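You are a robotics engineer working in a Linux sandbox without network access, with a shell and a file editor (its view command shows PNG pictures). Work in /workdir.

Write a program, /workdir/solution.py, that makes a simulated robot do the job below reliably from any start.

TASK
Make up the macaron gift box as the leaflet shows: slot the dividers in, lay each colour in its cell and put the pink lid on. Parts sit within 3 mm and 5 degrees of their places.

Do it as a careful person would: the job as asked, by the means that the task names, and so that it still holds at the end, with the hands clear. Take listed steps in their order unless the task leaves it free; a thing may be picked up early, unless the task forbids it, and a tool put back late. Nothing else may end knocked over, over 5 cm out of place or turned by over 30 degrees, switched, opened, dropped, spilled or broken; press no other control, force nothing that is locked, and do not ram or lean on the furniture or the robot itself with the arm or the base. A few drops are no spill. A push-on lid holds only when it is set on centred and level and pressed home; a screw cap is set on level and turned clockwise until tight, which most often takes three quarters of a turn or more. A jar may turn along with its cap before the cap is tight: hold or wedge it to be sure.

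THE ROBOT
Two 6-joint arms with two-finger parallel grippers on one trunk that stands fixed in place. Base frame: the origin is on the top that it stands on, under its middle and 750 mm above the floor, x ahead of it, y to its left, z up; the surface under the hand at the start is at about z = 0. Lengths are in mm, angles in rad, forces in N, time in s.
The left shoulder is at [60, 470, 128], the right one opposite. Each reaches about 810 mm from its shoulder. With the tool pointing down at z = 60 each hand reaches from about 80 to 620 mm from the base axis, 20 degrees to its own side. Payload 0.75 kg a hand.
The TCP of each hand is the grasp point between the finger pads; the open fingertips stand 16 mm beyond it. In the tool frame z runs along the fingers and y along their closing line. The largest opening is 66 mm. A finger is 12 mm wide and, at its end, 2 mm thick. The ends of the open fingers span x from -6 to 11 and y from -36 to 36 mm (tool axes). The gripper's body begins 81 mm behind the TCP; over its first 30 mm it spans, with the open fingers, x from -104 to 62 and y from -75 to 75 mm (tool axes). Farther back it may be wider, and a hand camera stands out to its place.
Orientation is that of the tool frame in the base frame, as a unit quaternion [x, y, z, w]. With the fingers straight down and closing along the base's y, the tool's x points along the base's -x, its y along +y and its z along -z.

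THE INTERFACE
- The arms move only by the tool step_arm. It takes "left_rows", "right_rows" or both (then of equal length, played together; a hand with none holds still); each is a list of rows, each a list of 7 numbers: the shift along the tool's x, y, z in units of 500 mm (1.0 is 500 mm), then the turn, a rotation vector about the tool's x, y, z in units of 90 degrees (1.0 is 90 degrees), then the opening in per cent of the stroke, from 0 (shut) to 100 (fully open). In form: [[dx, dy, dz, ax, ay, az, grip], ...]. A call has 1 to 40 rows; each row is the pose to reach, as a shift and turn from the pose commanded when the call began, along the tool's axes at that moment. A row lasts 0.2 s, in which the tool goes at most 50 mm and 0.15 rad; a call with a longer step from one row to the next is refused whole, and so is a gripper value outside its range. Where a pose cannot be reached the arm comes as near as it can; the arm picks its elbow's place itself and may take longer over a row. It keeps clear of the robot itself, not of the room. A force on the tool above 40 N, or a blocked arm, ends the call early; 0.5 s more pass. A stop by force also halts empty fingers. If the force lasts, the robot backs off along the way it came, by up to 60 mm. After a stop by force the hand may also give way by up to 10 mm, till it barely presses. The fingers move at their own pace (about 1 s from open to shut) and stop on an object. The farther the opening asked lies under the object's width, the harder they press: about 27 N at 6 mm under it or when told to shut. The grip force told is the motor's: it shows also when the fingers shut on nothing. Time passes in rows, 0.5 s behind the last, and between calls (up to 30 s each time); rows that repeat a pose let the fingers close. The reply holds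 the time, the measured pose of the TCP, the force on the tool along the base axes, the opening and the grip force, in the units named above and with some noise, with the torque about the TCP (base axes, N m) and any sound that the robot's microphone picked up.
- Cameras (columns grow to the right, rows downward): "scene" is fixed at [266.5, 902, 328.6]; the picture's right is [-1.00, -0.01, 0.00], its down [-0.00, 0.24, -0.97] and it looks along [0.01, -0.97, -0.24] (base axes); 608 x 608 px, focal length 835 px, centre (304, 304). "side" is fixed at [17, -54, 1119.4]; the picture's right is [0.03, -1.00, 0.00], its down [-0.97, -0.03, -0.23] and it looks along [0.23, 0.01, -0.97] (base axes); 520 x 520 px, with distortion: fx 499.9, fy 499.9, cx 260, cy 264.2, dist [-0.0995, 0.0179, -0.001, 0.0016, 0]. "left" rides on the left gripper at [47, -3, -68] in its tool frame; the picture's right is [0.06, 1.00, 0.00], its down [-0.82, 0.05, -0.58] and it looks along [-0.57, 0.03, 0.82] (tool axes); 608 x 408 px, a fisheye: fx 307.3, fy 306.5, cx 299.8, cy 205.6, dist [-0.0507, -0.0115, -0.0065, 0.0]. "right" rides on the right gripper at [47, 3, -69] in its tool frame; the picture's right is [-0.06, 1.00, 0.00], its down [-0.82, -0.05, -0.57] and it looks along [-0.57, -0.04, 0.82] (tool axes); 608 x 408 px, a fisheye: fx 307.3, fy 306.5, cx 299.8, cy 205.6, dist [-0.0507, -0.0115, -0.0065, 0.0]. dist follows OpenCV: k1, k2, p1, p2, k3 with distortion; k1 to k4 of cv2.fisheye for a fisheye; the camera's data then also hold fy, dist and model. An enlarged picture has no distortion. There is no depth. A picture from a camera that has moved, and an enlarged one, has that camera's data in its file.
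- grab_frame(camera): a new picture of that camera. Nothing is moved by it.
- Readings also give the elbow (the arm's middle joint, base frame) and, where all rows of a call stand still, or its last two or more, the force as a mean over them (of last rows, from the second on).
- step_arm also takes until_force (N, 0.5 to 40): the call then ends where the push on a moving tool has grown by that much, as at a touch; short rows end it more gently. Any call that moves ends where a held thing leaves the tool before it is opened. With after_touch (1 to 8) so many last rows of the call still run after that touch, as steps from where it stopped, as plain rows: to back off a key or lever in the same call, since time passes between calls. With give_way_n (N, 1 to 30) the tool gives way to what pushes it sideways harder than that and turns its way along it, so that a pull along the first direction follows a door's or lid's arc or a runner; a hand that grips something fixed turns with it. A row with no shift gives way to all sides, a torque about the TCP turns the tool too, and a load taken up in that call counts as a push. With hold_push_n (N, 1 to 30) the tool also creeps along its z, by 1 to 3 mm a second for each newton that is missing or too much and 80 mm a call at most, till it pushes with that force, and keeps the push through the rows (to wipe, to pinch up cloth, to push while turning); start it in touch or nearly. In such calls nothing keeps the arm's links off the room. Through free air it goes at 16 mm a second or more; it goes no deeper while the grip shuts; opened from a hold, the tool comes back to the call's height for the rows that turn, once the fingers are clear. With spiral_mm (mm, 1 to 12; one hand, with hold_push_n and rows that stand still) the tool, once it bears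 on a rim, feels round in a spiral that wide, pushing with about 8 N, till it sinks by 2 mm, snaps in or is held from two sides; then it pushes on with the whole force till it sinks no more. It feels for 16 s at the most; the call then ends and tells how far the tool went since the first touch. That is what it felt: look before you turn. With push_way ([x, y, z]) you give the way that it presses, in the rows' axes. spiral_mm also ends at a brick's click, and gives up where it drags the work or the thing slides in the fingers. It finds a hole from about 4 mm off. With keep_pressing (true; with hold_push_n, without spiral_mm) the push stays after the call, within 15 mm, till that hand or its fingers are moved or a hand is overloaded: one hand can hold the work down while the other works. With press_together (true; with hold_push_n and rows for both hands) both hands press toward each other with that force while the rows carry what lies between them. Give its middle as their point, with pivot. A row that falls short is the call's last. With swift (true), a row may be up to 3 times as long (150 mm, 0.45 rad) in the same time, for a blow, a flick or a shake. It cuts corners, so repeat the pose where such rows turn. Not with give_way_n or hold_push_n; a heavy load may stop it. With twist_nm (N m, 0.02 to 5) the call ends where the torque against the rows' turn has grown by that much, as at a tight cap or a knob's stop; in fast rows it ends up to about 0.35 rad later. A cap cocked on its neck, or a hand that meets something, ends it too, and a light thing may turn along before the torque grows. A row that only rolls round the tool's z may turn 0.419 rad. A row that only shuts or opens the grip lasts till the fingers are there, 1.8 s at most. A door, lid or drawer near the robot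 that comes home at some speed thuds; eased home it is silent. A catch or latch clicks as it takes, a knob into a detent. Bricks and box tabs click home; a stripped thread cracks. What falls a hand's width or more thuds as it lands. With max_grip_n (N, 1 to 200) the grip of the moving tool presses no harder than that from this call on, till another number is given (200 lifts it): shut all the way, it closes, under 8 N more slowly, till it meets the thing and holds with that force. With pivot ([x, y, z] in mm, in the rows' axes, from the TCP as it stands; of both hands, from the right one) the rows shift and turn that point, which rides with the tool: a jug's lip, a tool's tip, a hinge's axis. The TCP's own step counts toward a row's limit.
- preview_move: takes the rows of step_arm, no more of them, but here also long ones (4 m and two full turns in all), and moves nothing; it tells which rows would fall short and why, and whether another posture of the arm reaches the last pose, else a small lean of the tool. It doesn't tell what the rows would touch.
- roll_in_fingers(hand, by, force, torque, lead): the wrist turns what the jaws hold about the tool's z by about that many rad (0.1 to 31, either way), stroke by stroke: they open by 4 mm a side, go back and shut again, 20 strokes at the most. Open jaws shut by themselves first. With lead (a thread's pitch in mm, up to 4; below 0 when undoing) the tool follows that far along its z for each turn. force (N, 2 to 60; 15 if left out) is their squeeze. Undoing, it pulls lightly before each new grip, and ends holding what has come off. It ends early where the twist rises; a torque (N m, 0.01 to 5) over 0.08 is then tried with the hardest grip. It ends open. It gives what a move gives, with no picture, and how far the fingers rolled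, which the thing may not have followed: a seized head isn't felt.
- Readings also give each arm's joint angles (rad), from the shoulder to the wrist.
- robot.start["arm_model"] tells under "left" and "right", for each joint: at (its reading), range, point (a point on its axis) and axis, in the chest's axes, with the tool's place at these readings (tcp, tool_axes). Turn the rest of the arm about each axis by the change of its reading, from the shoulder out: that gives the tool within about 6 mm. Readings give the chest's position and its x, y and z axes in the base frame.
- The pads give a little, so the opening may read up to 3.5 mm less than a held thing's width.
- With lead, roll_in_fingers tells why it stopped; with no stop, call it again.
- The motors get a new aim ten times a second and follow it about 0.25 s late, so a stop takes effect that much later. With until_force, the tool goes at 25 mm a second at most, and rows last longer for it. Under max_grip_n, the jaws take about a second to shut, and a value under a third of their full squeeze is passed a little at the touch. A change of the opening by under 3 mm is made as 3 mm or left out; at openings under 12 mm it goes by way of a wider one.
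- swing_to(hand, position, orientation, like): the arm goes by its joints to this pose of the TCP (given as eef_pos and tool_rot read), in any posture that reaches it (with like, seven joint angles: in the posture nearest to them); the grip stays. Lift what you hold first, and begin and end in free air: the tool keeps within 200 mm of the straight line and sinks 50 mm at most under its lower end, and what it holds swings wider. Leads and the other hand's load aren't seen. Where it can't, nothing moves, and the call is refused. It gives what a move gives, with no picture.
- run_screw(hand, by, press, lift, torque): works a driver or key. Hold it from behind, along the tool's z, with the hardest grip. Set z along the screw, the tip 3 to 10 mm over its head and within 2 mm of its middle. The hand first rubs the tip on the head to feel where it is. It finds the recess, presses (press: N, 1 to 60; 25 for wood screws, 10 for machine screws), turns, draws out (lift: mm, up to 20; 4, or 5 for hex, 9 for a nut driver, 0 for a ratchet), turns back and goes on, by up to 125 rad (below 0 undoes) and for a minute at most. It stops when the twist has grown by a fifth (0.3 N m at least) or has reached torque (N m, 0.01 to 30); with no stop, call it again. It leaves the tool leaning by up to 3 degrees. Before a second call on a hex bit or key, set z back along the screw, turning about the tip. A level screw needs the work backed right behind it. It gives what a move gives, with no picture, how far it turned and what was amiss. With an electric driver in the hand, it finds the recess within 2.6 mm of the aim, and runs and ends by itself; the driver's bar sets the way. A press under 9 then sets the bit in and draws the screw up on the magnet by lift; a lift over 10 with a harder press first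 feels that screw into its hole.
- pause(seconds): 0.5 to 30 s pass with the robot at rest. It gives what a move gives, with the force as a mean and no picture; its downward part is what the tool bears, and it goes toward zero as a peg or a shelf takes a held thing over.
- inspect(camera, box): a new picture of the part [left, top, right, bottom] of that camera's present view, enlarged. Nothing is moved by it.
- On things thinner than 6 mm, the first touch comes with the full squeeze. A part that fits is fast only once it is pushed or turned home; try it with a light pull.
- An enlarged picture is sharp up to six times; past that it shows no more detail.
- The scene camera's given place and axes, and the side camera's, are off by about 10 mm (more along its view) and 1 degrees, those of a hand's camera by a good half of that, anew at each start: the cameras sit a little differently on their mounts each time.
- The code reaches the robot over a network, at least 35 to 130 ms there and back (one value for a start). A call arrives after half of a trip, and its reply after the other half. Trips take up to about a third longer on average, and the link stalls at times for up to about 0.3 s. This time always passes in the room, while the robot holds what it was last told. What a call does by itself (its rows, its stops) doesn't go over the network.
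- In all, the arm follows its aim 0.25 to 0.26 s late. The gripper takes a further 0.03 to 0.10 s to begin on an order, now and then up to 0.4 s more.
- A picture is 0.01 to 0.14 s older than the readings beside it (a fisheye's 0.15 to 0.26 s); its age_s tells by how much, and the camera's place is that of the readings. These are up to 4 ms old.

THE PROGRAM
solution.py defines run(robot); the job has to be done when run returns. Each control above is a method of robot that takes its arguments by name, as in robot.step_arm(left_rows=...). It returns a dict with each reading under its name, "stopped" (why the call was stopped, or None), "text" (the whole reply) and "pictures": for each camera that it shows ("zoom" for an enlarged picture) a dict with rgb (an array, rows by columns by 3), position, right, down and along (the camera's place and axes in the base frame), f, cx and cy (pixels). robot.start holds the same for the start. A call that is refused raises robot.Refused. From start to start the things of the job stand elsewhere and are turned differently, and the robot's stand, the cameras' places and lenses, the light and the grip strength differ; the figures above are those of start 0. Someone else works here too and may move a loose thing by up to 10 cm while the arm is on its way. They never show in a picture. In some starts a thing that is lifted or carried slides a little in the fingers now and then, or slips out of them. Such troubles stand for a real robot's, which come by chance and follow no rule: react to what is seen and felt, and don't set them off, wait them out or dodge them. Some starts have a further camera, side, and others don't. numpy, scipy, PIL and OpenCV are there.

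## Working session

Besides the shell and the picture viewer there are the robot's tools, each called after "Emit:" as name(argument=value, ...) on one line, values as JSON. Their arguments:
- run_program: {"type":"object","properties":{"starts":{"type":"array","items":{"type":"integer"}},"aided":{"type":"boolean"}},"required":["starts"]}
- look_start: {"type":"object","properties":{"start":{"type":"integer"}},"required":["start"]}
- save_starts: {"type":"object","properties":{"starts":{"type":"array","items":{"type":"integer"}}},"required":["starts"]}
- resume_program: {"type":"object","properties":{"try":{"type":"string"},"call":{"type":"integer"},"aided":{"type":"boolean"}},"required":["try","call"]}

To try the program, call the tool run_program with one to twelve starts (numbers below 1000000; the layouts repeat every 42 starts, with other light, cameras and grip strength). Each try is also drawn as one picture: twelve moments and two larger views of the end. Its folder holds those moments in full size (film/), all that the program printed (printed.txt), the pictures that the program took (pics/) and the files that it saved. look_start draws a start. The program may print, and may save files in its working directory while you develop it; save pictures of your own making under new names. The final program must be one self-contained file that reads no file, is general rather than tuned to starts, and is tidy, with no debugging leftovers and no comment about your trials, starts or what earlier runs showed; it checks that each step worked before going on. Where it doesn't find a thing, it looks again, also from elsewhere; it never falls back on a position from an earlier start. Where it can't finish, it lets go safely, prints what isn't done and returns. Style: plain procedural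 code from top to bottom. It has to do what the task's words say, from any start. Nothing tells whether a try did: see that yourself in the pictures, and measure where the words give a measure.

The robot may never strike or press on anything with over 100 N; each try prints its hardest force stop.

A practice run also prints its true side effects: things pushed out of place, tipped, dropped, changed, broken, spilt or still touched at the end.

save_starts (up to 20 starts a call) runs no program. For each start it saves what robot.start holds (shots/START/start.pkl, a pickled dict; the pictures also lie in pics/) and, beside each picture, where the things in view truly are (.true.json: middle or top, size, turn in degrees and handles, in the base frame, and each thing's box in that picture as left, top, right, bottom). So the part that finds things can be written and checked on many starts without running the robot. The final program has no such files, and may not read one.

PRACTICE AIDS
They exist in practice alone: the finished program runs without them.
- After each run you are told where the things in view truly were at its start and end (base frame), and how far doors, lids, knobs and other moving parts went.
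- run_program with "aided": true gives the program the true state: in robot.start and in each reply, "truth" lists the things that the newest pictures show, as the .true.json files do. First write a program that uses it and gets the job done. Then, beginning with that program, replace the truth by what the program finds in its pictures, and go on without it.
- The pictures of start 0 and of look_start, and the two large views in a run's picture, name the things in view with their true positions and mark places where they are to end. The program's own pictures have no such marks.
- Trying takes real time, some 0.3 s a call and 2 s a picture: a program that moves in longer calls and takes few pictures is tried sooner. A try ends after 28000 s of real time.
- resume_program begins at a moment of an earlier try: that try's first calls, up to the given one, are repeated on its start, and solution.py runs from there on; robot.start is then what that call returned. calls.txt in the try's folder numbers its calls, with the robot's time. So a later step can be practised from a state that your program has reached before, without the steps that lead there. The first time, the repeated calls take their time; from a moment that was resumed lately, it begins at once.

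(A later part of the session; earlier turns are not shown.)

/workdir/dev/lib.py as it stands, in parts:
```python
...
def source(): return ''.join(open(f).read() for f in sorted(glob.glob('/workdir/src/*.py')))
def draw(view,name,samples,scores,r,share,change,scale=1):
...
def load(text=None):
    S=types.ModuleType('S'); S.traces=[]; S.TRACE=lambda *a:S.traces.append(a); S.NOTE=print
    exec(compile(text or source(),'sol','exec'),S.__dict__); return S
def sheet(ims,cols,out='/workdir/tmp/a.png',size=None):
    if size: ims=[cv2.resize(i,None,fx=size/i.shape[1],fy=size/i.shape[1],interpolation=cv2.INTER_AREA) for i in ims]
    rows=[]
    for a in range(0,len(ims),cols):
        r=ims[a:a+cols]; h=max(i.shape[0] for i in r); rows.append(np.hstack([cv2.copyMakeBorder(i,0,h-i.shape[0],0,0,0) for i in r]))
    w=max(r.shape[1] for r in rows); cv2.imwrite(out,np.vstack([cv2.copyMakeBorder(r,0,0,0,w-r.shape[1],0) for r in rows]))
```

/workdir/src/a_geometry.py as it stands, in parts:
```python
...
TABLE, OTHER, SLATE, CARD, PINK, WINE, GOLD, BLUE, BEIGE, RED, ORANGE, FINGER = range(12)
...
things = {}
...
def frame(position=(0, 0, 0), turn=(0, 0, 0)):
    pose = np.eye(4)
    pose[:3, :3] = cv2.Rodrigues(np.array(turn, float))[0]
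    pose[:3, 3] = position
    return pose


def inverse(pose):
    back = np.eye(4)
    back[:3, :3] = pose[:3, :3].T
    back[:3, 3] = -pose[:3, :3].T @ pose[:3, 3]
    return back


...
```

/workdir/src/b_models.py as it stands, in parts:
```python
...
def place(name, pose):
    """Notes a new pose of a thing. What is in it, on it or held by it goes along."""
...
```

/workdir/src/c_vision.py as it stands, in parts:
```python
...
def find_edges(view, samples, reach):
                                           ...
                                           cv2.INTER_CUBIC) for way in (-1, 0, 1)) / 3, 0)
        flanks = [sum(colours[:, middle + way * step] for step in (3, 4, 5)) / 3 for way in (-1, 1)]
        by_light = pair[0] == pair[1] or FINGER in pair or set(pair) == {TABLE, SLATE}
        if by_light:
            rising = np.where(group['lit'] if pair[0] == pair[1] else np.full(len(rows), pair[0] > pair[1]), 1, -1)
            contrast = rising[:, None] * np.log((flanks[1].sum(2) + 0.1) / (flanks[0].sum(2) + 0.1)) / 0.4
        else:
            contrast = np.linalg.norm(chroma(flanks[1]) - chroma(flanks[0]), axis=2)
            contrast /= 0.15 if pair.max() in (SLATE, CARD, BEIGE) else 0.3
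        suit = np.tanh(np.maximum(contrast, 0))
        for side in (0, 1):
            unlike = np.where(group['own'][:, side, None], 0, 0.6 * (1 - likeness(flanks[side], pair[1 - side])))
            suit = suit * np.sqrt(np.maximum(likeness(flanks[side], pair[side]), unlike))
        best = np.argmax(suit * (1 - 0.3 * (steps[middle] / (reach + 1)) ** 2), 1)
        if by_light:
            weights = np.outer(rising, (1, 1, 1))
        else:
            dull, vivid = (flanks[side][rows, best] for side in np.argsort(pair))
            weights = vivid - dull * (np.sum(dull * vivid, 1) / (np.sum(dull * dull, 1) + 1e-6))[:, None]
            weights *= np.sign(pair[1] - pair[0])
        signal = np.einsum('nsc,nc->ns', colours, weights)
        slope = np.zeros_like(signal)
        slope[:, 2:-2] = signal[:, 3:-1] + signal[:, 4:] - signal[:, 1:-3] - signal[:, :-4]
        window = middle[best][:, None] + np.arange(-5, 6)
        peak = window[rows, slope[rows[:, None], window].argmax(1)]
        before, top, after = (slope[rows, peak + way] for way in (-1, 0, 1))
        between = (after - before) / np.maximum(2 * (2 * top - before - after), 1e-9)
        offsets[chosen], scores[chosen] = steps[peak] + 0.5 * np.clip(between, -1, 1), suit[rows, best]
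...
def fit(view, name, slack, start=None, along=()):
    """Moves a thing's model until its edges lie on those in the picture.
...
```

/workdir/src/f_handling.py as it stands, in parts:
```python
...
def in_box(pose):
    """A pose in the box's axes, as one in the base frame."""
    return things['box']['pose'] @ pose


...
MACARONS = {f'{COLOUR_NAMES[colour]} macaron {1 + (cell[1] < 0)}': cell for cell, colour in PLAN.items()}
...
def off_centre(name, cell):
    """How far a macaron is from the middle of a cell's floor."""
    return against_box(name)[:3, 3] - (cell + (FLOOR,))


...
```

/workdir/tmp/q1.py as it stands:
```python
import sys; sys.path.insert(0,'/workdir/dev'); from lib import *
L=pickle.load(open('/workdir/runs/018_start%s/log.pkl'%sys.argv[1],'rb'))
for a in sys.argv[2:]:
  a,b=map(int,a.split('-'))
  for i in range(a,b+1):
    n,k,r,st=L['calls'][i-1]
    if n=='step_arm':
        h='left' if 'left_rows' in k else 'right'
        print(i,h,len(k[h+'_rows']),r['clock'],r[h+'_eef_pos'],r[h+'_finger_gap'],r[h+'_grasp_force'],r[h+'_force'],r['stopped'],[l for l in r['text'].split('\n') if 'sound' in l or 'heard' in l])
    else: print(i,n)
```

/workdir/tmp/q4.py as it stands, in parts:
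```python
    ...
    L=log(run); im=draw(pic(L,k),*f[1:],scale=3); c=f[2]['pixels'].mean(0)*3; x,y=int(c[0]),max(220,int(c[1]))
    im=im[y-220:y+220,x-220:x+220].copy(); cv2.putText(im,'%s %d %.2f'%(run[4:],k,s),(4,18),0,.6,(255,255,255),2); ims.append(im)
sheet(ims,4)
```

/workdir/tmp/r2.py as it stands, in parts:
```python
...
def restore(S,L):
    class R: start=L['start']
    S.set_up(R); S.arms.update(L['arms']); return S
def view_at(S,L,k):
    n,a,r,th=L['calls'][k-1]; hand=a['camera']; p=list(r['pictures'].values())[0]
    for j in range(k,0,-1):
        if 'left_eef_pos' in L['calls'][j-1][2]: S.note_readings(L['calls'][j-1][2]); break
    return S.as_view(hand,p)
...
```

Emit:
run_program(starts=[5,15,27,8,9,10])

```text
start 5: the program ran to its end; ended at 763 s after 453 calls; force stops 0; side effects: none; picture: runs/020_start5/film.png
truly, at the start (base frame, mm): gift box middle [303.0, -23.0, 13.0], turned 87.0 degrees; long divider middle [230.0, -272.0, 20.0], turned -110.0 degrees; short divider middle [139.0, -240.0, 20.0], turned -110.0 degrees; short divider middle [169.0, -251.0, 20.0], turned -110.0 degrees; short divider middle [199.0, -261.0, 20.0], turned -110.0 degrees; red macaron middle [336.0, 300.0, 17.0], turned -64.0 degrees; orange macaron middle [433.0, 267.0, 17.0], turned -27.0 degrees; blue macaron middle [238.0, 333.0, 17.0], turned 10.0 degrees; beige macaron middle [302.0, 202.0, 17.0], turned 47.0 degrees; blue macaron middle [368.0, 234.0, 17.0], turned -53.0 degrees; beige macaron middle [304.0, 365.0, 17.0], turned -16.0 degrees; red macaron middle [401.0, 332.0, 17.0], turned 21.0 degrees; orange macaron middle [270.0, 268.0, 17.0], turned 58.0 degrees; gift box lid middle [396.0, -314.0, 26.0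], turned 101.0 degrees; divider rack middle [184.0, -256.0, 8.0], turned -110.0 degrees; square tray middle [336.0, 300.0, 6.0], turned -64.0 degrees
truly, at the end (base frame, mm): gift box middle [203.0, 0.0, 13.0], turned -180.0 degrees; long divider middle [204.0, 0.0, 16.0], turned 0.0 degrees; short divider middle [254.0, 0.0, 16.0], turned -90.0 degrees; short divider middle [154.0, -1.0, 16.0], turned -90.0 degrees; short divider middle [204.0, 0.0, 16.0], turned -90.0 degrees; red macaron middle [178.0, -25.0, 17.0], turned -109.0 degrees; orange macaron middle [128.0, -25.0, 17.0], turned -101.0 degrees; blue macaron middle [178.0, 24.0, 17.0], turned -20.0 degrees; beige macaron middle [228.0, -25.0, 17.0], turned 33.0 degrees; blue macaron middle [279.0, -25.0, 17.0], turned -50.0 degrees; beige macaron middle [128.0, 25.0, 17.0], turned 15.0 degrees; red macaron middle [278.0, 25.0, 17.0], turned -23.0 degrees; orange macaron middle [228.0, 25.0, 17.0], turned 44.0 degrees; gift box lid middle [204.0, 0.0, 32.0], turned -180.0 degrees; black macaron middle [369.0, 398.0, 17.0], turned -64.0 degrees; square tray middle [336.0, 300.0, 6.0], turned -64.0 degrees
The gift box is made up.

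start 15: the program ran to its end; ended at 811 s after 472 calls; force stops 0; side effects: none; picture: runs/020_start15/film.png
truly, at the start (base frame, mm): gift box middle [283.0, -2.0, 13.0], turned -70.0 degrees; long divider middle [266.0, -369.0, 20.0], turned -102.0 degrees; short divider middle [173.0, -349.0, 20.0], turned -102.0 degrees; short divider middle [204.0, -355.0, 20.0], turned -102.0 degrees; short divider middle [235.0, -362.0, 20.0], turned -102.0 degrees; red macaron middle [367.0, 262.0, 17.0], turned -95.0 degrees; orange macaron middle [433.0, 183.0, 17.0], turned -58.0 degrees; blue macaron middle [301.0, 342.0, 17.0], turned -21.0 degrees; beige macaron middle [288.0, 196.0, 17.0], turned 16.0 degrees; blue macaron middle [360.0, 189.0, 17.0], turned -84.0 degrees; beige macaron middle [374.0, 335.0, 17.0], turned -47.0 degrees; red macaron middle [440.0, 255.0, 17.0], turned -10.0 degrees; orange macaron middle [295.0, 269.0, 17.0], turned 27.0 degrees; gift box lid middle [485.0, -420.0, 26.0], turned -75.0 degrees; square tray middle [367.0, 262.0, 6.0], turned -95.0 degrees; black macaron middle [447.0, 328.0, 17.0], turned -95.0 degrees
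truly, at the end (base frame, mm): gift box middle [220.0, -3.0, 13.0], turned -1.0 degrees; long divider middle [220.0, -3.0, 16.0], turned -1.0 degrees; short divider middle [170.0, -2.0, 16.0], turned 89.0 degrees; short divider middle [270.0, -4.0, 16.0], turned 89.0 degrees; short divider middle [221.0, -3.0, 16.0], turned -91.0 degrees; red macaron middle [246.0, 21.0, 17.0], turned -127.0 degrees; orange macaron middle [296.0, 19.0, 17.0], turned -90.0 degrees; blue macaron middle [245.0, -29.0, 17.0], turned -68.0 degrees; beige macaron middle [196.0, 22.0, 17.0], turned -16.0 degrees; blue macaron middle [146.0, 24.0, 17.0], turned -86.0 degrees; beige macaron middle [295.0, -31.0, 17.0], turned -93.0 degrees; red macaron middle [145.0, -26.0, 17.0], turned -98.0 degrees; orange macaron middle [195.0, -28.0, 17.0], turned -4.0 degrees; gift box lid middle [221.0, -3.0, 32.0], turned -1.0 degrees; divider rack middle [221.0, -359.0, 8.0], turned -102.0 degrees; black macaron middle [447.0, 328.0, 17.0], turned -95.0 degrees
Trouble: the fingers did not get down to the short divider 3.
The gift box is made up.

start 27: the program ran to its end; ended at 860 s after 503 calls; force stops 0; side effects: none; picture: runs/020_start27/film.png
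truly, at the start (base frame, mm): gift box middle [265.0, -41.0, 13.0], turned 136.0 degrees; long divider middle [211.0, -276.0, 20.0], turned -56.0 degrees; short divider middle [131.0, -330.0, 20.0], turned -56.0 degrees; short divider middle [157.0, -312.0, 20.0], turned -56.0 degrees; short divider middle [184.0, -294.0, 20.0], turned -56.0 degrees; red macaron middle [147.0, 235.0, 17.0], turned -95.0 degrees; orange macaron middle [213.0, 155.0, 17.0], turned -58.0 degrees; blue macaron middle [82.0, 314.0, 17.0], turned -21.0 degrees; beige macaron middle [68.0, 169.0, 17.0], turned 16.0 degrees; blue macaron middle [140.0, 162.0, 17.0], turned -84.0 degrees; beige macaron middle [154.0, 307.0, 17.0], turned -47.0 degrees; red macaron middle [220.0, 228.0, 17.0], turned -10.0 degrees; orange macaron middle [75.0, 242.0, 17.0], turned 27.0 degrees; gift box lid middle [476.0, -399.0, 26.0], turned 138.0 degrees; leaflet middle [556.0, 13.0, 133.0], turned -88.0 degrees; black macaron middle [227.0, 301.0, 17.0], turned -95.0 degrees
truly, at the end (base frame, mm): gift box middle [205.0, 2.0, 13.0], turned -180.0 degrees; long divider middle [205.0, 2.0, 16.0], turned 0.0 degrees; short divider middle [155.0, 2.0, 16.0], turned 90.0 degrees; short divider middle [255.0, 2.0, 16.0], turned 90.0 degrees; short divider middle [206.0, 2.0, 16.0], turned -90.0 degrees; red macaron middle [231.0, 28.0, 17.0], turned -95.0 degrees; orange macaron middle [281.0, 28.0, 17.0], turned -60.0 degrees; blue macaron middle [230.0, -23.0, 17.0], turned -5.0 degrees; beige macaron middle [281.0, -23.0, 17.0], turned -60.0 degrees; blue macaron middle [130.0, 27.0, 17.0], turned -55.0 degrees; beige macaron middle [181.0, 27.0, 17.0], turned -63.0 degrees; red macaron middle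 [130.0, -23.0, 17.0], turned -25.0 degrees; orange macaron middle [180.0, -24.0, 17.0], turned 25.0 degrees; gift box lid middle [205.0, 2.0, 32.0], turned -180.0 degrees; black macaron middle [227.0, 301.0, 17.0], turned -95.0 degrees; divider rack middle [172.0, -302.0, 8.0], turned -57.0 degrees
Trouble: the box is no longer where it was.
Trouble: the lid slipped out of the fingers.
The gift box is made up.

start 8: the program ran to its end; ended at 855 s after 475 calls; force stops 0; side effects: none; picture: runs/020_start8/film.png
truly, at the start (base frame, mm): gift box middle [238.0, -14.0, 13.0], turned 168.0 degrees; long divider middle [247.0, -261.0, 20.0], turned -75.0 degrees; short divider middle [154.0, -286.0, 20.0], turned -75.0 degrees; short divider middle [185.0, -278.0, 20.0], turned -75.0 degrees; short divider middle [216.0, -269.0, 20.0], turned -75.0 degrees; red macaron middle [398.0, 293.0, 17.0], turned -88.0 degrees; orange macaron middle [474.0, 223.0, 17.0], turned -51.0 degrees; blue macaron middle [322.0, 363.0, 17.0], turned -14.0 degrees; beige macaron middle [328.0, 217.0, 17.0], turned 23.0 degrees; blue macaron middle [401.0, 220.0, 17.0], turned -77.0 degrees; beige macaron middle [395.0, 366.0, 17.0], turned -40.0 degrees; red macaron middle [471.0, 296.0, 17.0], turned -3.0 degrees; orange macaron middle [325.0, 290.0, 17.0], turned 34.0 degrees; gift box lid middle [438.0, -275.0, 26.0], turned -93.0 degrees; square tray middle [398.0, 293.0, 6.0], turned -88.0 degrees; black macaron middle [468.0, 369.0, 17.0], turned -88.0 degrees
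truly, at the end (base frame, mm): gift box middle [215.0, -2.0, 13.0], turned -178.0 degrees; long divider middle [215.0, -2.0, 16.0], turned 2.0 degrees; short divider middle [165.0, -4.0, 16.0], turned 92.0 degrees; short divider middle [265.0, 0.0, 16.0], turned -88.0 degrees; short divider middle [215.0, -1.0, 16.0], turned -88.0 degrees; red macaron middle [240.0, 24.0, 17.0], turned -131.0 degrees; orange macaron middle [290.0, 27.0, 17.0], turned 146.0 degrees; blue macaron middle [241.0, -25.0, 17.0], turned -63.0 degrees; beige macaron middle [190.0, 22.0, 17.0], turned -6.0 degrees; blue macaron middle [139.0, 20.0, 17.0], turned -76.0 degrees; beige macaron middle [292.0, -24.0, 17.0], turned -84.0 degrees; red macaron middle [141.0, -30.0, 17.0], turned -152.0 degrees; orange macaron middle [192.0, -28.0, 17.0], turned -10.0 degrees; gift box lid middle [216.0, -2.0, 32.0], turned -178.0 degrees; square tray middle [398.0, 293.0, 6.0], turned -88.0 degrees; black macaron middle [468.0, 369.0, 17.0], turned -88.0 degrees
The gift box is made up.

start 9: the program ran to its end; ended at 718 s after 445 calls; force stops 0; side effects: none; picture: runs/020_start9/film.png
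truly, at the start (base frame, mm): gift box middle [168.0, -48.0, 13.0], turned 94.0 degrees; long divider middle [243.0, -294.0, 20.0], turned -109.0 degrees; short divider middle [152.0, -263.0, 20.0], turned -109.0 degrees; short divider middle [182.0, -273.0, 20.0], turned -109.0 degrees; short divider middle [213.0, -284.0, 20.0], turned -109.0 degrees; red macaron middle [254.0, 247.0, 17.0], turned -73.0 degrees; orange macaron middle [346.0, 199.0, 17.0], turned -36.0 degrees; blue macaron middle [163.0, 295.0, 17.0], turned 1.0 degrees; beige macaron middle [206.0, 155.0, 17.0], turned 38.0 degrees; blue macaron middle [276.0, 177.0, 17.0], turned -62.0 degrees; beige macaron middle [232.0, 317.0, 17.0], turned -25.0 degrees; red macaron middle [324.0, 269.0, 17.0], turned 12.0 degrees; orange macaron middle [184.0, 225.0, 17.0], turned 49.0 degrees; gift box lid middle [408.0, -180.0, 26.0], turned -95.0 degrees; black macaron middle [302.0, 338.0, 17.0], turned -73.0 degrees; square tray middle [254.0, 247.0, 6.0], turned -73.0 degrees
truly, at the end (base frame, mm): gift box middle [222.0, -6.0, 13.0], turned 179.0 degrees; long divider middle [222.0, -6.0, 16.0], turned -1.0 degrees; short divider middle [171.0, -5.0, 16.0], turned -91.0 degrees; short divider middle [272.0, -6.0, 16.0], turned -91.0 degrees; short divider middle [222.0, -6.0, 16.0], turned -91.0 degrees; red macaron middle [147.0, -30.0, 17.0], turned -118.0 degrees; orange macaron middle [297.0, 19.0, 17.0], turned -51.0 degrees; blue macaron middle [247.0, -31.0, 17.0], turned -15.0 degrees; beige macaron middle [297.0, -30.0, 17.0], turned 37.0 degrees; blue macaron middle [147.0, 20.0, 17.0], turned -47.0 degrees; beige macaron middle [198.0, 20.0, 17.0], turned -55.0 degrees; red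 macaron middle [247.0, 20.0, 17.0], turned -22.0 degrees; orange macaron middle [197.0, -31.0, 17.0], turned 33.0 degrees; gift box lid middle [222.0, -6.0, 32.0], turned -1.0 degrees; black macaron middle [302.0, 338.0, 17.0], turned -73.0 degrees; divider rack middle [198.0, -279.0, 8.0], turned -109.0 degrees
The gift box is made up.

start 10: the program ran to its end; ended at 895 s after 582 calls; force stops 0; side effects: none; picture: runs/020_start10/film.png
truly, at the start (base frame, mm): gift box middle [183.0, -11.0, 13.0], turned -43.0 degrees; long divider middle [277.0, -256.0, 20.0], turned -94.0 degrees; short divider middle [181.0, -249.0, 20.0], turned -94.0 degrees; short divider middle [213.0, -251.0, 20.0], turned -94.0 degrees; short divider middle [245.0, -254.0, 20.0], turned -94.0 degrees; red macaron middle [270.0, 267.0, 17.0], turned -91.0 degrees; orange macaron middle [341.0, 193.0, 17.0], turned -54.0 degrees; blue macaron middle [198.0, 342.0, 17.0], turned -17.0 degrees; beige macaron middle [195.0, 196.0, 17.0], turned 20.0 degrees; blue macaron middle [268.0, 194.0, 17.0], turned -80.0 degrees; beige macaron middle [271.0, 340.0, 17.0], turned -43.0 degrees; red macaron middle [343.0, 266.0, 17.0], turned -6.0 degrees; orange macaron middle [197.0, 269.0, 17.0], turned 31.0 degrees; gift box lid middle [519.0, -309.0, 26.0], turned -95.0 degrees; black macaron middle [344.0, 339.0, 17.0], turned -91.0 degrees; square tray middle [270.0, 267.0, 6.0], turned -91.0 degrees
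truly, at the end (base frame, mm): gift box middle [210.0, -7.0, 13.0], turned 1.0 degrees; long divider middle [210.0, -7.0, 16.0], turned 1.0 degrees; short divider middle [160.0, -7.0, 16.0], turned -89.0 degrees; short divider middle [260.0, -6.0, 16.0], turned -89.0 degrees; short divider middle [210.0, -7.0, 16.0], turned -89.0 degrees; red macaron middle [135.0, -33.0, 17.0], turned -121.0 degrees; orange macaron middle [284.0, 19.0, 17.0], turned -68.0 degrees; blue macaron middle [234.0, -31.0, 17.0], turned -47.0 degrees; beige macaron middle [184.0, 17.0, 17.0], turned 1.0 degrees; blue macaron middle [135.0, 17.0, 17.0], turned -66.0 degrees; beige macaron middle [286.0, -31.0, 17.0], turned -73.0 degrees; red macaron middle [234.0, 19.0, 17.0], turned -22.0 degrees; orange macaron middle [186.0, -32.0, 17.0], turned 16.0 degrees; gift box lid middle [210.0, -7.0, 32.0], turned 1.0 degrees; black macaron middle [344.0, 339.0, 17.0], turned -91.0 degrees; square tray middle [270.0, 267.0, 6.0], turned -91.0 degrees
Trouble: the beige macaron 1 is not in the middle of its cell.
Trouble: the red macaron 1 is no longer where it was.
The gift box is made up.
```

```bash
cd /workdir && for s in 5 15 27 8 9 10; do echo == $s; grep -E 'again|TROUB|MOVED|cut|no post|box move|wall|cpu' runs/020_start$s/notes.txt | cut -c1-150; grep lies runs/020_start$s/notes.txt | python3 -c "
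import sys,re
print(' '.join('%s:%.1f'%(l.split(']')[0][1:],sum(float(v)**2 for v in l.split('[')[2].strip(' ]\n').split())**.5) for l in sys.stdin))"; done; awk -F'[][]' '($2>=225 && $2<=330)' runs/020_start10/notes.txt | cut -c1-120 | grep -v "left box"; ls runs/020_start10
```

```text
== 5
[26] wall -596
[50] box move right [312.19 -23.29  -0.55] [210.  10.   0.] 180.0 534.8308517653035
[453] cpu 120
221:2.3 240:1.0 262:0.4 284:1.3 308:0.2 334:0.3 356:0.3 378:0.6 403:0.6 405:1.3 407:0.5 409:0.8 411:0.7 413:0.5 415:0.4 417:0.8 419:0.7
== 15
[25] wall -644
[49] box move right [282.19  -1.31  -0.14] [210.  10.   0.] 0.0 534.5587058499749
[181] cut short right None asp_force: 0.0
[181] TROUBLE the fingers did not get down to the short divider 3 
[472] cpu 135
248:0.6 270:0.1 293:0.7 318:0.8 342:0.4 367:0.8 391:0.8 417:0.9 419:0.6 421:0.2 423:0.7 425:0.8 427:0.4 429:0.9 431:0.7 433:1.0
== 27
[25] wall -648
[49] box move right [269.46 -43.99   0.09] [210.  10.   0.] 0.0 534.5232361647153
[54] MOVED box [ -5.42 -25.03  -1.95] 0.75
[54] TROUBLE the box is no longer where it was 
[60] MOVED box [ 43.86 -64.63   0.99] 0.95
[66] box move right [ 308.88 -134.12    0.99] [210.  10.   0.] 0.0 534.5232361647153
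[460] cut short right stopped in row 7 (right hand): the held thing left the tool; the commanded pose is now the measured one 
[460] TROUBLE the lid slipped out of the fingers 
[503] cpu 125
250:0.9 273:0.6 295:0.6 320:2.9 339:0.7 361:0.4 383:0.9 409:0.6 432:0.8 434:0.8 436:1.0 438:1.0 440:0.7 442:0.6 444:0.9 446:0.6 448:0.8
== 8
[25] wall -604
[49] box move right [237.06 -16.46  -0.36] [210.  10.   0.] 0.0 534.8243169490332
[202] again [20.25 21.72]
[475] cpu 138
242:0.6 267:0.5 292:1.0 324:0.7 349:0.6 372:1.4 395:0.4 422:0.8 424:0.5 426:0.5 428:0.6 430:1.0 432:0.6 434:1.3 436:0.6 438:1.2
== 9
[25] wall -644
[49] box move right [164.42 -46.81   0.04] [210.  10.   0.] 0.0 534.7401331488035
[445] cpu 110
227:0.7 249:0.8 272:0.7 302:0.6 326:1.1 349:1.3 371:0.9 395:0.7 397:0.8 399:0.8 401:0.9 403:0.7 405:1.0 407:1.4 409:0.9 411:0.8
== 10
[25] wall -592
[49] box move right [187.17 -11.28  -0.43] [210.  10.   0.] 0.0 534.782217355813
[128] again [-0.17 -0.39]
[341] TROUBLE the beige macaron 1 is not in the middle of its cell 
[355] TROUBLE the red macaron 1 is no longer where it was 
[582] cpu 123
243:1.1 265:2.1 289:2.4 310:2.5 328:2.7 351:0.7 386:0.4 410:0.7 434:0.7 457:0.9 480:0.5 507:1.2 509:1.2 511:0.3 513:0.7 515:2.0 538:1.0 540:0.7 542:0.9 544:0.7 546:1.1
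[229] take blue macaron 1 39.4 [-0.35  0.66  1.16]
[235] refine left blue macaron 1 0.96 [ 0.35 -0.05 -0.4  -0.    0.    0.  ]
[236] carry [-0.28 -0.68  0.9  -0.03 -0.29 -0.2 ] 39.4
[238] refine left blue macaron 1 0.57 [ 0.1  -0.    0.23 -0.    0.   -0.  ]
[238] release [ 0.64 -0.04  2.02]
[243] refine left blue macaron 1 0.78 [ 1.06 -0.36  0.24  0.    0.   -0.  ]
[243] lies (-75, 25) [1.01 0.49 0.24]
[245] recognise beige macaron 1 1.0 [199.35 196.44   3.99] [-0.65  0.44 -0.01]
[247] recognise beige macaron 1 1.0 [199.4  196.63   4.29] [0.05 0.19 0.3 ]
[251] take beige macaron 1 39.7 [-0.08  0.08  0.46]
[257] refine left beige macaron 1 0.81 [ 0.53  0.01 -0.44 -0.    0.    0.  ]
[258] carry [-0.49  0.82 -0.26  0.06  0.07 -0.1 ] 39.7
[260] refine left beige macaron 1 0.55 [ 0.1  -0.04  0.23 -0.    0.    0.  ]
[260] release [0.2  0.52 2.1 ]
[265] refine left beige macaron 1 0.53 [ 1.88  0.97 -0.07  0.   -0.   -0.  ]
[265] lies (-25, 25) [ 0.65  2.02 -0.07]
[268] refine left beige macaron 1 0.72 [-1.28 -1.12  0.41 -0.    0.    0.  ]
[275] refine left beige macaron 1 0.77 [-0.17  0.65  0.33 -0.    0.   -0.  ]
[289] refine left beige macaron 1 0.74 [-1.97 -1.26  0.33  0.   -0.    0.  ]
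[289] lies (-25, 25) [-1.97 -1.26  0.33]
[292] refine left beige macaron 1 0.92 [-0.19  0.17  0.62 -0.   -0.    0.  ]
[299] refine left beige macaron 1 0.95 [-0.06  0.11  0.17 -0.    0.   -0.  ]
[310] refine left beige macaron 1 0.75 [ 1.88  1.6   0.24 -0.    0.   -0.  ]
[310] lies (-25, 25) [1.88 1.6  0.24]
[313] refine left beige macaron 1 0.85 [-0.28  0.45  0.71 -0.    0.    0.  ]
[320] refine left beige macaron 1 0.85 [-0.31  0.19  0.23  0.    0.   -0.  ]
[328] refine left beige macaron 1 0.79 [ 1.99  1.75  0.33 -0.    0.    0.  ]
[328] lies (-25, 25) [1.99 1.75 0.33]
calls.txt
film
film.png
log.pkl
notes.txt
pics
printed.txt
solution.py
```

```bash
cd /workdir && cat > tmp/q7.py <<'E'
import sys; sys.path.insert(0,'/workdir/dev'); from show import *
ims=[]; sc=int(sys.argv[2])
for a in sys.argv[3:]:
    run,ks=a.split(':'); L=log(run)
    for k in map(int,ks.split(',')):
        f=[f for f in L['fits'] if f[0]==k][-1]
        im=draw(pic(L,k),*f[1:],scale=sc); c=f[2]['pixels'].mean(0)*sc; x,y=max(220,int(c[0])),max(220,int(c[1]))
        im=im[y-220:y+220,x-220:x+220].copy(); cv2.putText(im,'%s %d %.2f'%(run[4:],k,f[5]),(4,18),0,.6,(255,255,255),2); ims.append(im)
sheet(ims,int(sys.argv[1]))
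E
python3 tmp/q7.py 4 3 020_start10:260,265,268,275,289,292,299,310,313,320,328,351; awk -F'[][]' '($2>=225 && $2<=330)' runs/020_start10/notes.txt | cut -c1-120 | grep "left box"; sed -i 's#runs/018_start%s#runs/%s#' tmp/q1.py; python3 tmp/q1.py 020_start10 266-289
```

```text
[235] refine left box 0.99 [ 0.18  0.42  0.05 -0.03  0.35  0.03]
[238] refine left box 0.98 [-0.09  0.18 -0.14  0.03 -0.11  0.02]
[243] refine left box 0.99 [ 0.33 -0.82 -0.11 -0.01 -0.04  0.03]
[257] refine left box 1.0 [ 0.43  0.31 -0.02 -0.23  0.19  0.01]
[260] refine left box 1.0 [-0.17  0.09 -0.03 -0.17 -0.19  0.04]
[265] refine left box 1.0 [-0.63  0.56 -0.07 -0.07  0.18 -0.24]
[268] refine left box 0.98 [ 0.88 -0.66 -0.03  0.38 -0.18 -0.05]
[275] refine left box 0.97 [ 0.38  0.24  0.08  0.26 -0.04  0.04]
[289] refine left box 0.99 [-0.36 -0.53  0.04 -0.01  0.16  0.16]
[292] refine left box 0.98 [ 0.36  0.46 -0.59 -0.   -0.16  0.03]
[299] refine left box 0.98 [ 0.19 -0.66  0.13 -0.02  0.1  -0.05]
[310] refine left box 0.99 [-0.41  1.16  0.81  0.03  0.09  0.05]
[313] refine left box 0.98 [ 0.42  0.35 -0.76 -0.   -0.07 -0.08]
[320] refine left box 0.99 [ 0.43 -1.06  0.06  0.04 -0.07 -0.03]
[328] refine left box 0.99 [-0.87 -3.35  0.62 -0.16  0.15  0.07]
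266 left 22 470.4 [191.5, 24.5, 89.8] 49.6 0.0 [-0.5, 1.2, -0.1] None []
267 left 3 471.7 [191.7, 22.1, 56.3] 49.6 0.0 [0.6, -0.8, 0.0] None []
268 grab_frame
269 left 6 473.9 [193.0, 21.4, 43.1] 49.6 0.0 [-0.1, 0.8, 3.3] None []
270 left 2 474.9 [193.0, 21.3, 42.9] 49.6 0.0 [0.6, -1.0, 7.2] None []
271 left 2 475.9 [192.9, 21.8, 42.9] 49.6 0.1 [0.5, 0.5, 7.0] None []
272 left 2 476.9 [192.9, 21.8, 42.9] 49.6 0.0 [0.0, 1.0, 7.2] None []
273 left 2 477.9 [192.9, 21.9, 42.9] 49.6 0.0 [-0.3, 0.0, 6.6] None []
274 left 2 478.9 [192.9, 21.9, 42.9] 49.6 0.0 [1.6, -0.4, 6.7] None []
275 grab_frame
276 left 2 480.4 [192.9, 21.7, 43.3] 49.6 0.0 [-0.4, 2.8, 2.7] None []
277 left 2 481.4 [192.8, 21.2, 43.0] 49.6 0.1 [1.1, -2.6, 6.5] None []
278 left 2 482.4 [192.8, 21.3, 42.9] 49.6 0.0 [0.6, -2.8, 6.9] None []
279 left 2 483.4 [192.8, 21.3, 42.9] 49.6 0.0 [-1.1, 1.0, 5.9] None []
280 left 2 484.4 [192.8, 21.3, 43.0] 49.6 0.0 [0.0, 1.0, 4.5] None []
281 left 2 485.5 [192.8, 21.3, 43.0] 49.6 0.0 [0.3, 2.3, 4.5] None []
282 left 3 486.9 [191.3, 20.4, 42.9] 41.2 0.3 [0.1, 0.1, 3.8] None []
283 left 1 487.7 [191.3, 20.4, 42.9] 40.9 0.7 [-0.5, 1.5, 4.8] None []
284 left 1 488.4 [191.3, 20.4, 42.9] 40.9 0.0 [-1.0, 0.8, 3.9] None []
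285 left 3 490.3 [191.9, 19.6, 43.3] 45.9 0.1 [0.5, -1.2, 2.4] None []
286 left 1 491.1 [191.9, 19.6, 43.3] 45.9 0.1 [0.7, -1.0, 1.1] None []
287 left 5 492.7 [191.5, 21.8, 66.1] 45.9 0.1 [0.3, -0.2, -2.8] None []
288 left 4 494.2 [191.4, 21.9, 99.1] 66.0 0.0 [-0.1, 0.7, -1.3] None []
289 grab_frame
```

View /workdir/tmp/a.png

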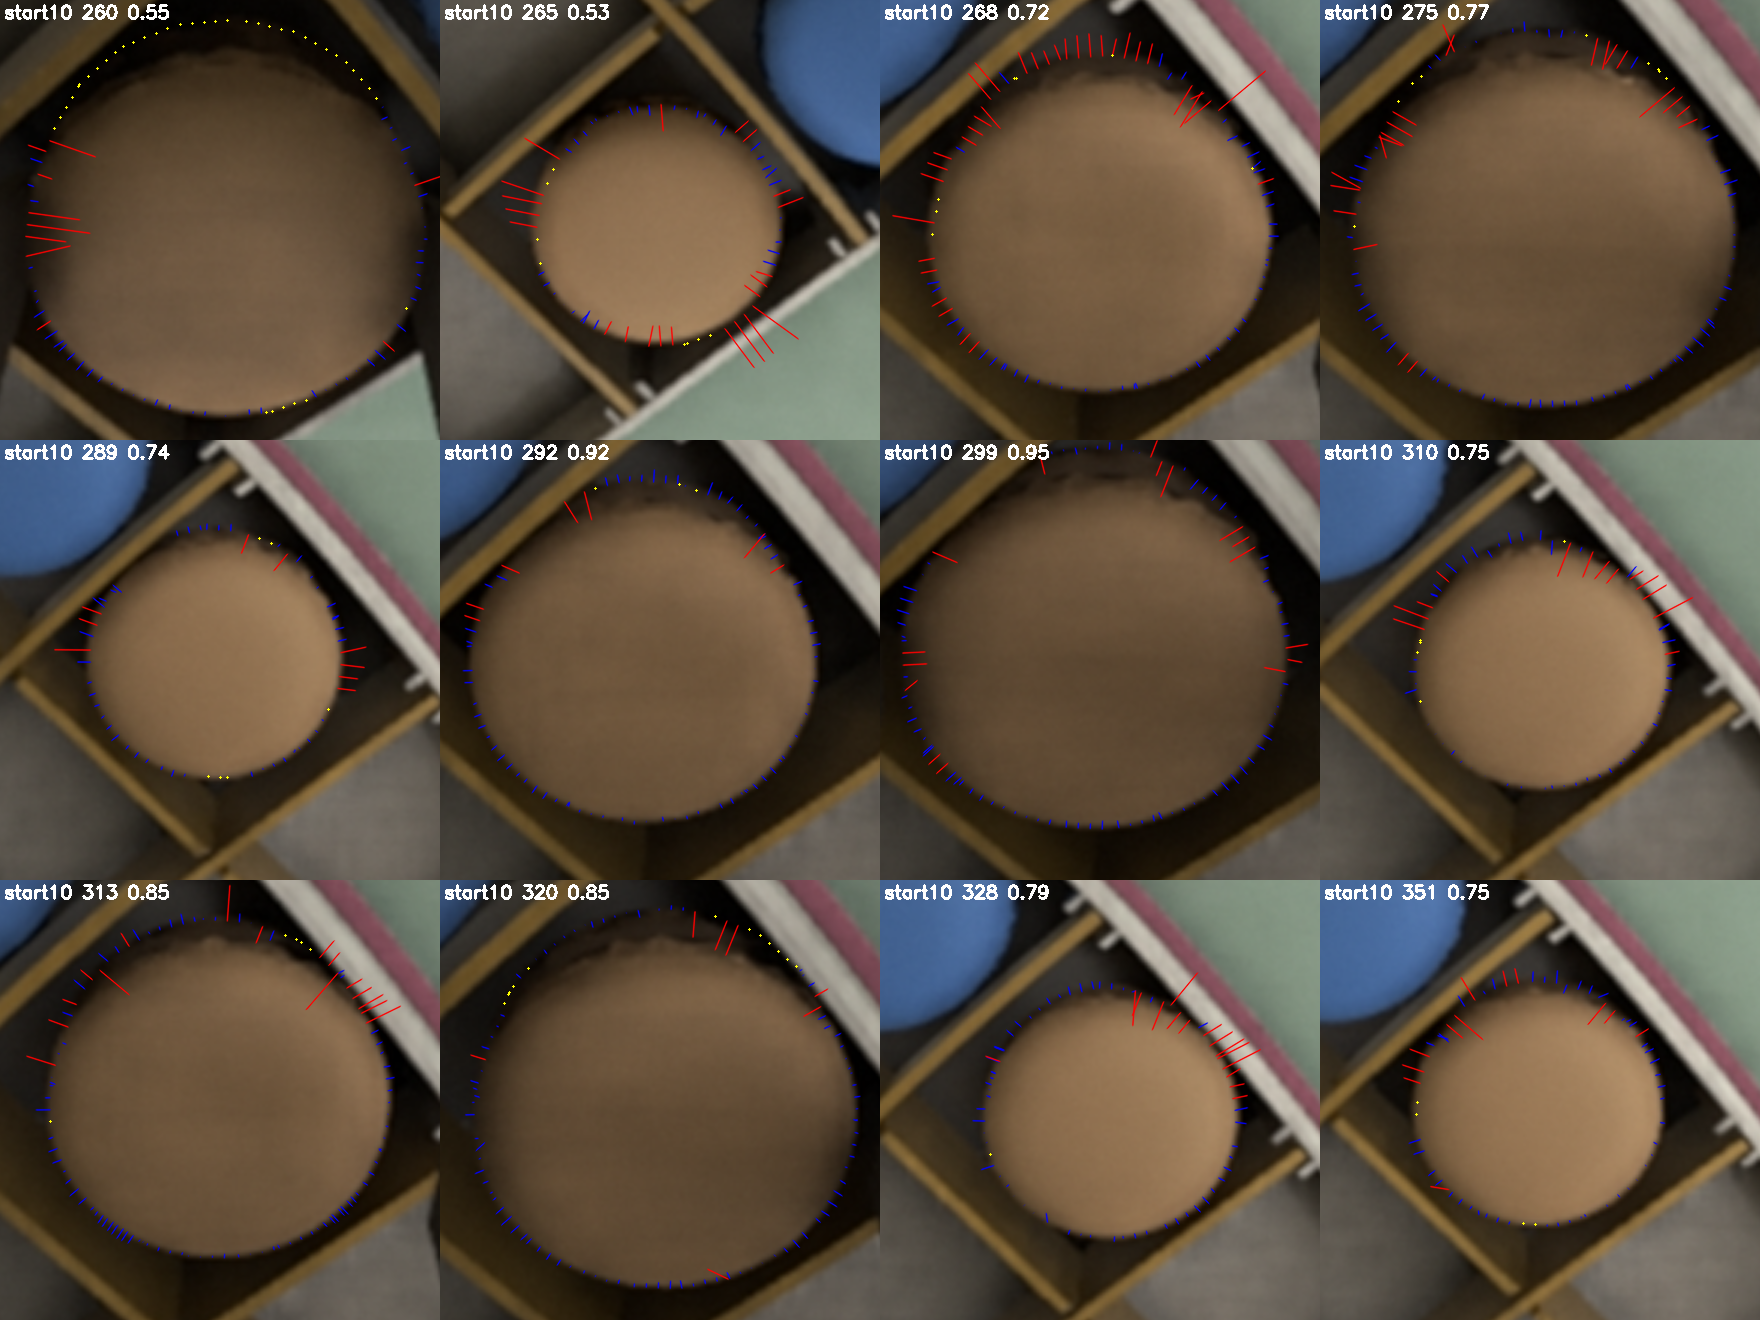

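```bash
cd /workdir && cat > tmp/r3.py <<'E'
import sys; sys.path.insert(0,'/workdir/tmp'); from r2 import *
def state(S,L,k):
    for n,(p,on) in L['calls'][k-1][3].items():
        S.things[n].update(pose=p,on=on)
    return view_at(S,L,k)
E
cat > tmp/q5.py <<'E'
import sys; sys.path.insert(0,'/workdir/tmp'); from r3 import *
import collections
src=source()
a="""            weights = vivid - dull * (np.sum(dull * vivid, 1) / (np.sum(dull * dull, 1) + 1e-6))[:, None]
"""
b="""            in_shade = (pair.max() >= BLUE) & (dull.sum(1) < 0.6 * vivid.sum(1))
            weights = vivid - dull * np.where(in_shade, 1, np.sum(dull * vivid, 1) / (np.sum(dull * dull, 1) + 1e-6))[:, None]
"""
c="""            contrast /= 0.15 if pair.max() in (SLATE, CARD, BEIGE) else 0.3
"""
d=c+"""            if pair.max() >= BLUE:
                contrast += np.maximum(0, np.sign(pair[1] - pair[0]) * np.log((flanks[1].sum(2) + 0.1) / (flanks[0].sum(2) + 0.1))) / 0.8
"""
V={'old':src,'upper':src,'wc':src.replace(a,b).replace(c,d),'upper wc':src.replace(a,b).replace(c,d)}
R=collections.defaultdict(list); Sh=collections.defaultdict(list)
for run in ('020_start5','020_start15','020_start27','020_start8','020_start9','020_start10'):
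    L=log(run); SS={n:restore(load(t),L) for n,t in V.items()}
    for n,S in SS.items():
        if 'upper' in n:
            for m in S.MACARONS: e=S.things[m]['shape']['edges']; S.things[m]['shape']['edges']=e[e[...,2].min(1)>13]
    ks=[int(n[1:n.index(']')]) for n in L['notes'] if '] lies' in n]
    G=collections.defaultdict(list)
    for k in ks:
        name=[f for f in L['fits'] if f[0]==k][-1][1]; G[name].append(k)
    for name,kk in G.items():
        if len(kk)>2 and run=='020_start10' and 'beige macaron 1'==name: kk=[265,268]
        else: kk=kk[-2:]
        for n,S in SS.items():
            o=[]
            for k in kk:
                v=state(S,L,k); b_,s=S.fit(v,'box',(4,4,2,.005,.005,.02)); S.place('box',b_)
                cell=S.MACARONS[name]; S.place(name,S.in_box(S.frame(cell+(4,))))
                q,s=S.fit(v,name,(3,3,.3)+S.LEVEL); S.place(name,q); o.append(S.off_centre(name,cell)[:2]); Sh[n].append(s)
                cam=(S.inverse(b_)@v['pose'])[:2,3]-cell; R[n,'rad'].append(o[-1]@cam/np.linalg.norm(cam))
            R[n].append(np.linalg.norm(o[0]-o[1]))
            if kk[0]==265: print(n,o)
for n in V: print(n,'pair diff',np.sort(R[n])[::-1][:8],np.median(R[n]).round(2),'share',np.sort(Sh[n])[:4],np.median(Sh[n]).round(2),'toward cam',np.mean(R[n,'rad']).round(2),np.std(R[n,'rad']).round(2))
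E
python3 tmp/q5.py
```

```text
old [array([0.33, 0.93]), array([0.49, 0.26])]
upper [array([0.36, 0.87]), array([0.6 , 0.07])]
wc [array([0.37, 0.8 ]), array([0.17, 0.27])]
upper wc [array([0.4 , 0.81]), array([0.52, 0.06])]
old pair diff [1.73 1.59 0.75 0.68 0.62 0.61 0.54 0.53] 0.22 share [0.42 0.47 0.48 0.51] 0.76 toward cam -0.44 0.45
upper pair diff [2.78 1.64 1.64 1.41 0.83 0.8  0.72 0.63] 0.22 share [0.54 0.63 0.63 0.64] 0.87 toward cam -0.7 0.57
wc pair diff [2.09 1.75 0.74 0.69 0.62 0.57 0.57 0.53] 0.16 share [0.57 0.57 0.61 0.65] 0.82 toward cam -0.49 0.46
upper wc pair diff [2.09 1.55 0.76 0.65 0.62 0.61 0.55 0.51] 0.14 share [0.76 0.78 0.8  0.84] 0.95 toward cam -0.55 0.48
```

```bash
cd /workdir && python3 - <<'E'
s=open('tmp/q5.py').read()
s=s[:s.index("R=collections")]+'''
R=collections.defaultdict(list)
for run in ('020_start5','020_start15','020_start27','020_start8','020_start10'):
    L=log(run); SS={n:restore(load(t),L) for n,t in V.items() if n!='upper'}
    for n,S in SS.items():
        if 'upper' in n:
            for m in S.MACARONS: e=S.things[m]['shape']['edges']; S.things[m]['shape']['edges']=e[e[...,2].min(1)>13]
    for f in L['fits']:
        if 'macaron' not in f[1]: continue
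        k=f[0]; st=L['calls'][k-1][3]; p=np.linalg.inv(st['box'][0])@st[f[1]][0]
        inb=abs(p[0,3])<100 and abs(p[1,3])<50; held=st[f[1]][1]=='left'
        kind=('high' if p[2,3]>12 else 'held') if held else 'lies' if inb else 'hover' if st['left'][0][2,3]>70 else 'near'
        if kind=='lies' or f[5]<.4: continue
        for n,S in SS.items():
            v=state(S,L,k)
            if inb: b_,s=S.fit(v,'box',(4,4,2,.005,.005,.02)); S.place('box',b_)
            q,s=S.fit(v,f[1],{'hover':(8,8,2),'near':(8,8,2),'held':(2,.5,2),'high':(5,.5,5)}[kind]+S.LEVEL)
            R[(kind,n)].append((s,*(S.inverse(S.things[f[1]]['pose'])@q)[:3,3]))
for kind in ('hover','near','high','held'):
    for n in SS:
        A=np.array(R[(kind,n)]); D=A[:,1:]-np.array(R[(kind,'old')])[:,1:]
        print(kind,n,len(A),'share',np.sort(A[:,0])[:3],np.median(A[:,0]).round(2),'mean',A[:,1:].mean(0),'sd',A[:,1:].std(0),'vs old',D.mean(0),np.abs(D).max(0))
'''
open('tmp/q8.py','w').write(s)
E
python3 tmp/q8.py
```

```text
hover old 42 share [0.96 0.96 0.96] 1.0 mean [0.73 0.7  1.29] sd [1.84 1.99 1.3 ] vs old [0. 0. 0.] [0. 0. 0.]
hover wc 42 share [0.96 0.96 0.96] 1.0 mean [0.73 0.7  1.3 ] sd [1.84 1.99 1.31] vs old [-0.  0.  0.] [0.05 0.01 0.09]
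hover upper wc 42 share [0.8  0.97 0.97] 1.0 mean [0.98 0.75 0.9 ] sd [1.93 1.99 1.07] vs old [ 0.25  0.05 -0.4 ] [1.1  0.41 2.08]
near old 42 share [0.   0.   0.86] 1.0 mean [0.06 0.22 0.06] sd [0.31 0.3  0.31] vs old [0. 0. 0.] [0. 0. 0.]
near wc 42 share [0.   0.   0.85] 1.0 mean [0.06 0.22 0.06] sd [0.31 0.3  0.31] vs old [-0. -0. -0.] [0.03 0.02 0.07]
near upper wc 42 share [0.   0.   0.97] 1.0 mean [ 0.23  0.25 -0.15] sd [0.33 0.3  0.33] vs old [ 0.17  0.03 -0.22] [0.47 0.16 0.5 ]
high old 40 share [0.81 0.82 0.82] 0.9 mean [ 0.2  -0.   -0.48] sd [0.52 0.06 1.02] vs old [0. 0. 0.] [0. 0. 0.]
high wc 40 share [0.81 0.86 0.86] 0.94 mean [ 0.19 -0.   -0.47] sd [0.52 0.06 1.02] vs old [-0.01  0.    0.02] [0.08 0.04 0.13]
high upper wc 40 share [0.67 0.74 0.76] 0.89 mean [ 0.09 -0.04 -0.36] sd [0.61 0.09 1.14] vs old [-0.11 -0.04  0.12] [1.01 0.33 1.07]
held old 43 share [0.48 0.51 0.54] 0.7 mean [0.2  0.01 0.09] sd [0.7  0.08 0.6 ] vs old [0. 0. 0.] [0. 0. 0.]
held wc 43 share [0.51 0.51 0.56] 0.69 mean [0.09 0.   0.1 ] sd [0.28 0.06 0.34] vs old [-0.11 -0.    0.  ] [4.23 0.28 3.27]
held upper wc 43 share [0.72 0.73 0.73] 0.9 mean [-0.16 -0.02  0.34] sd [0.57 0.07 0.42] vs old [-0.36 -0.03  0.25] [4.3  0.26 3.33]
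```

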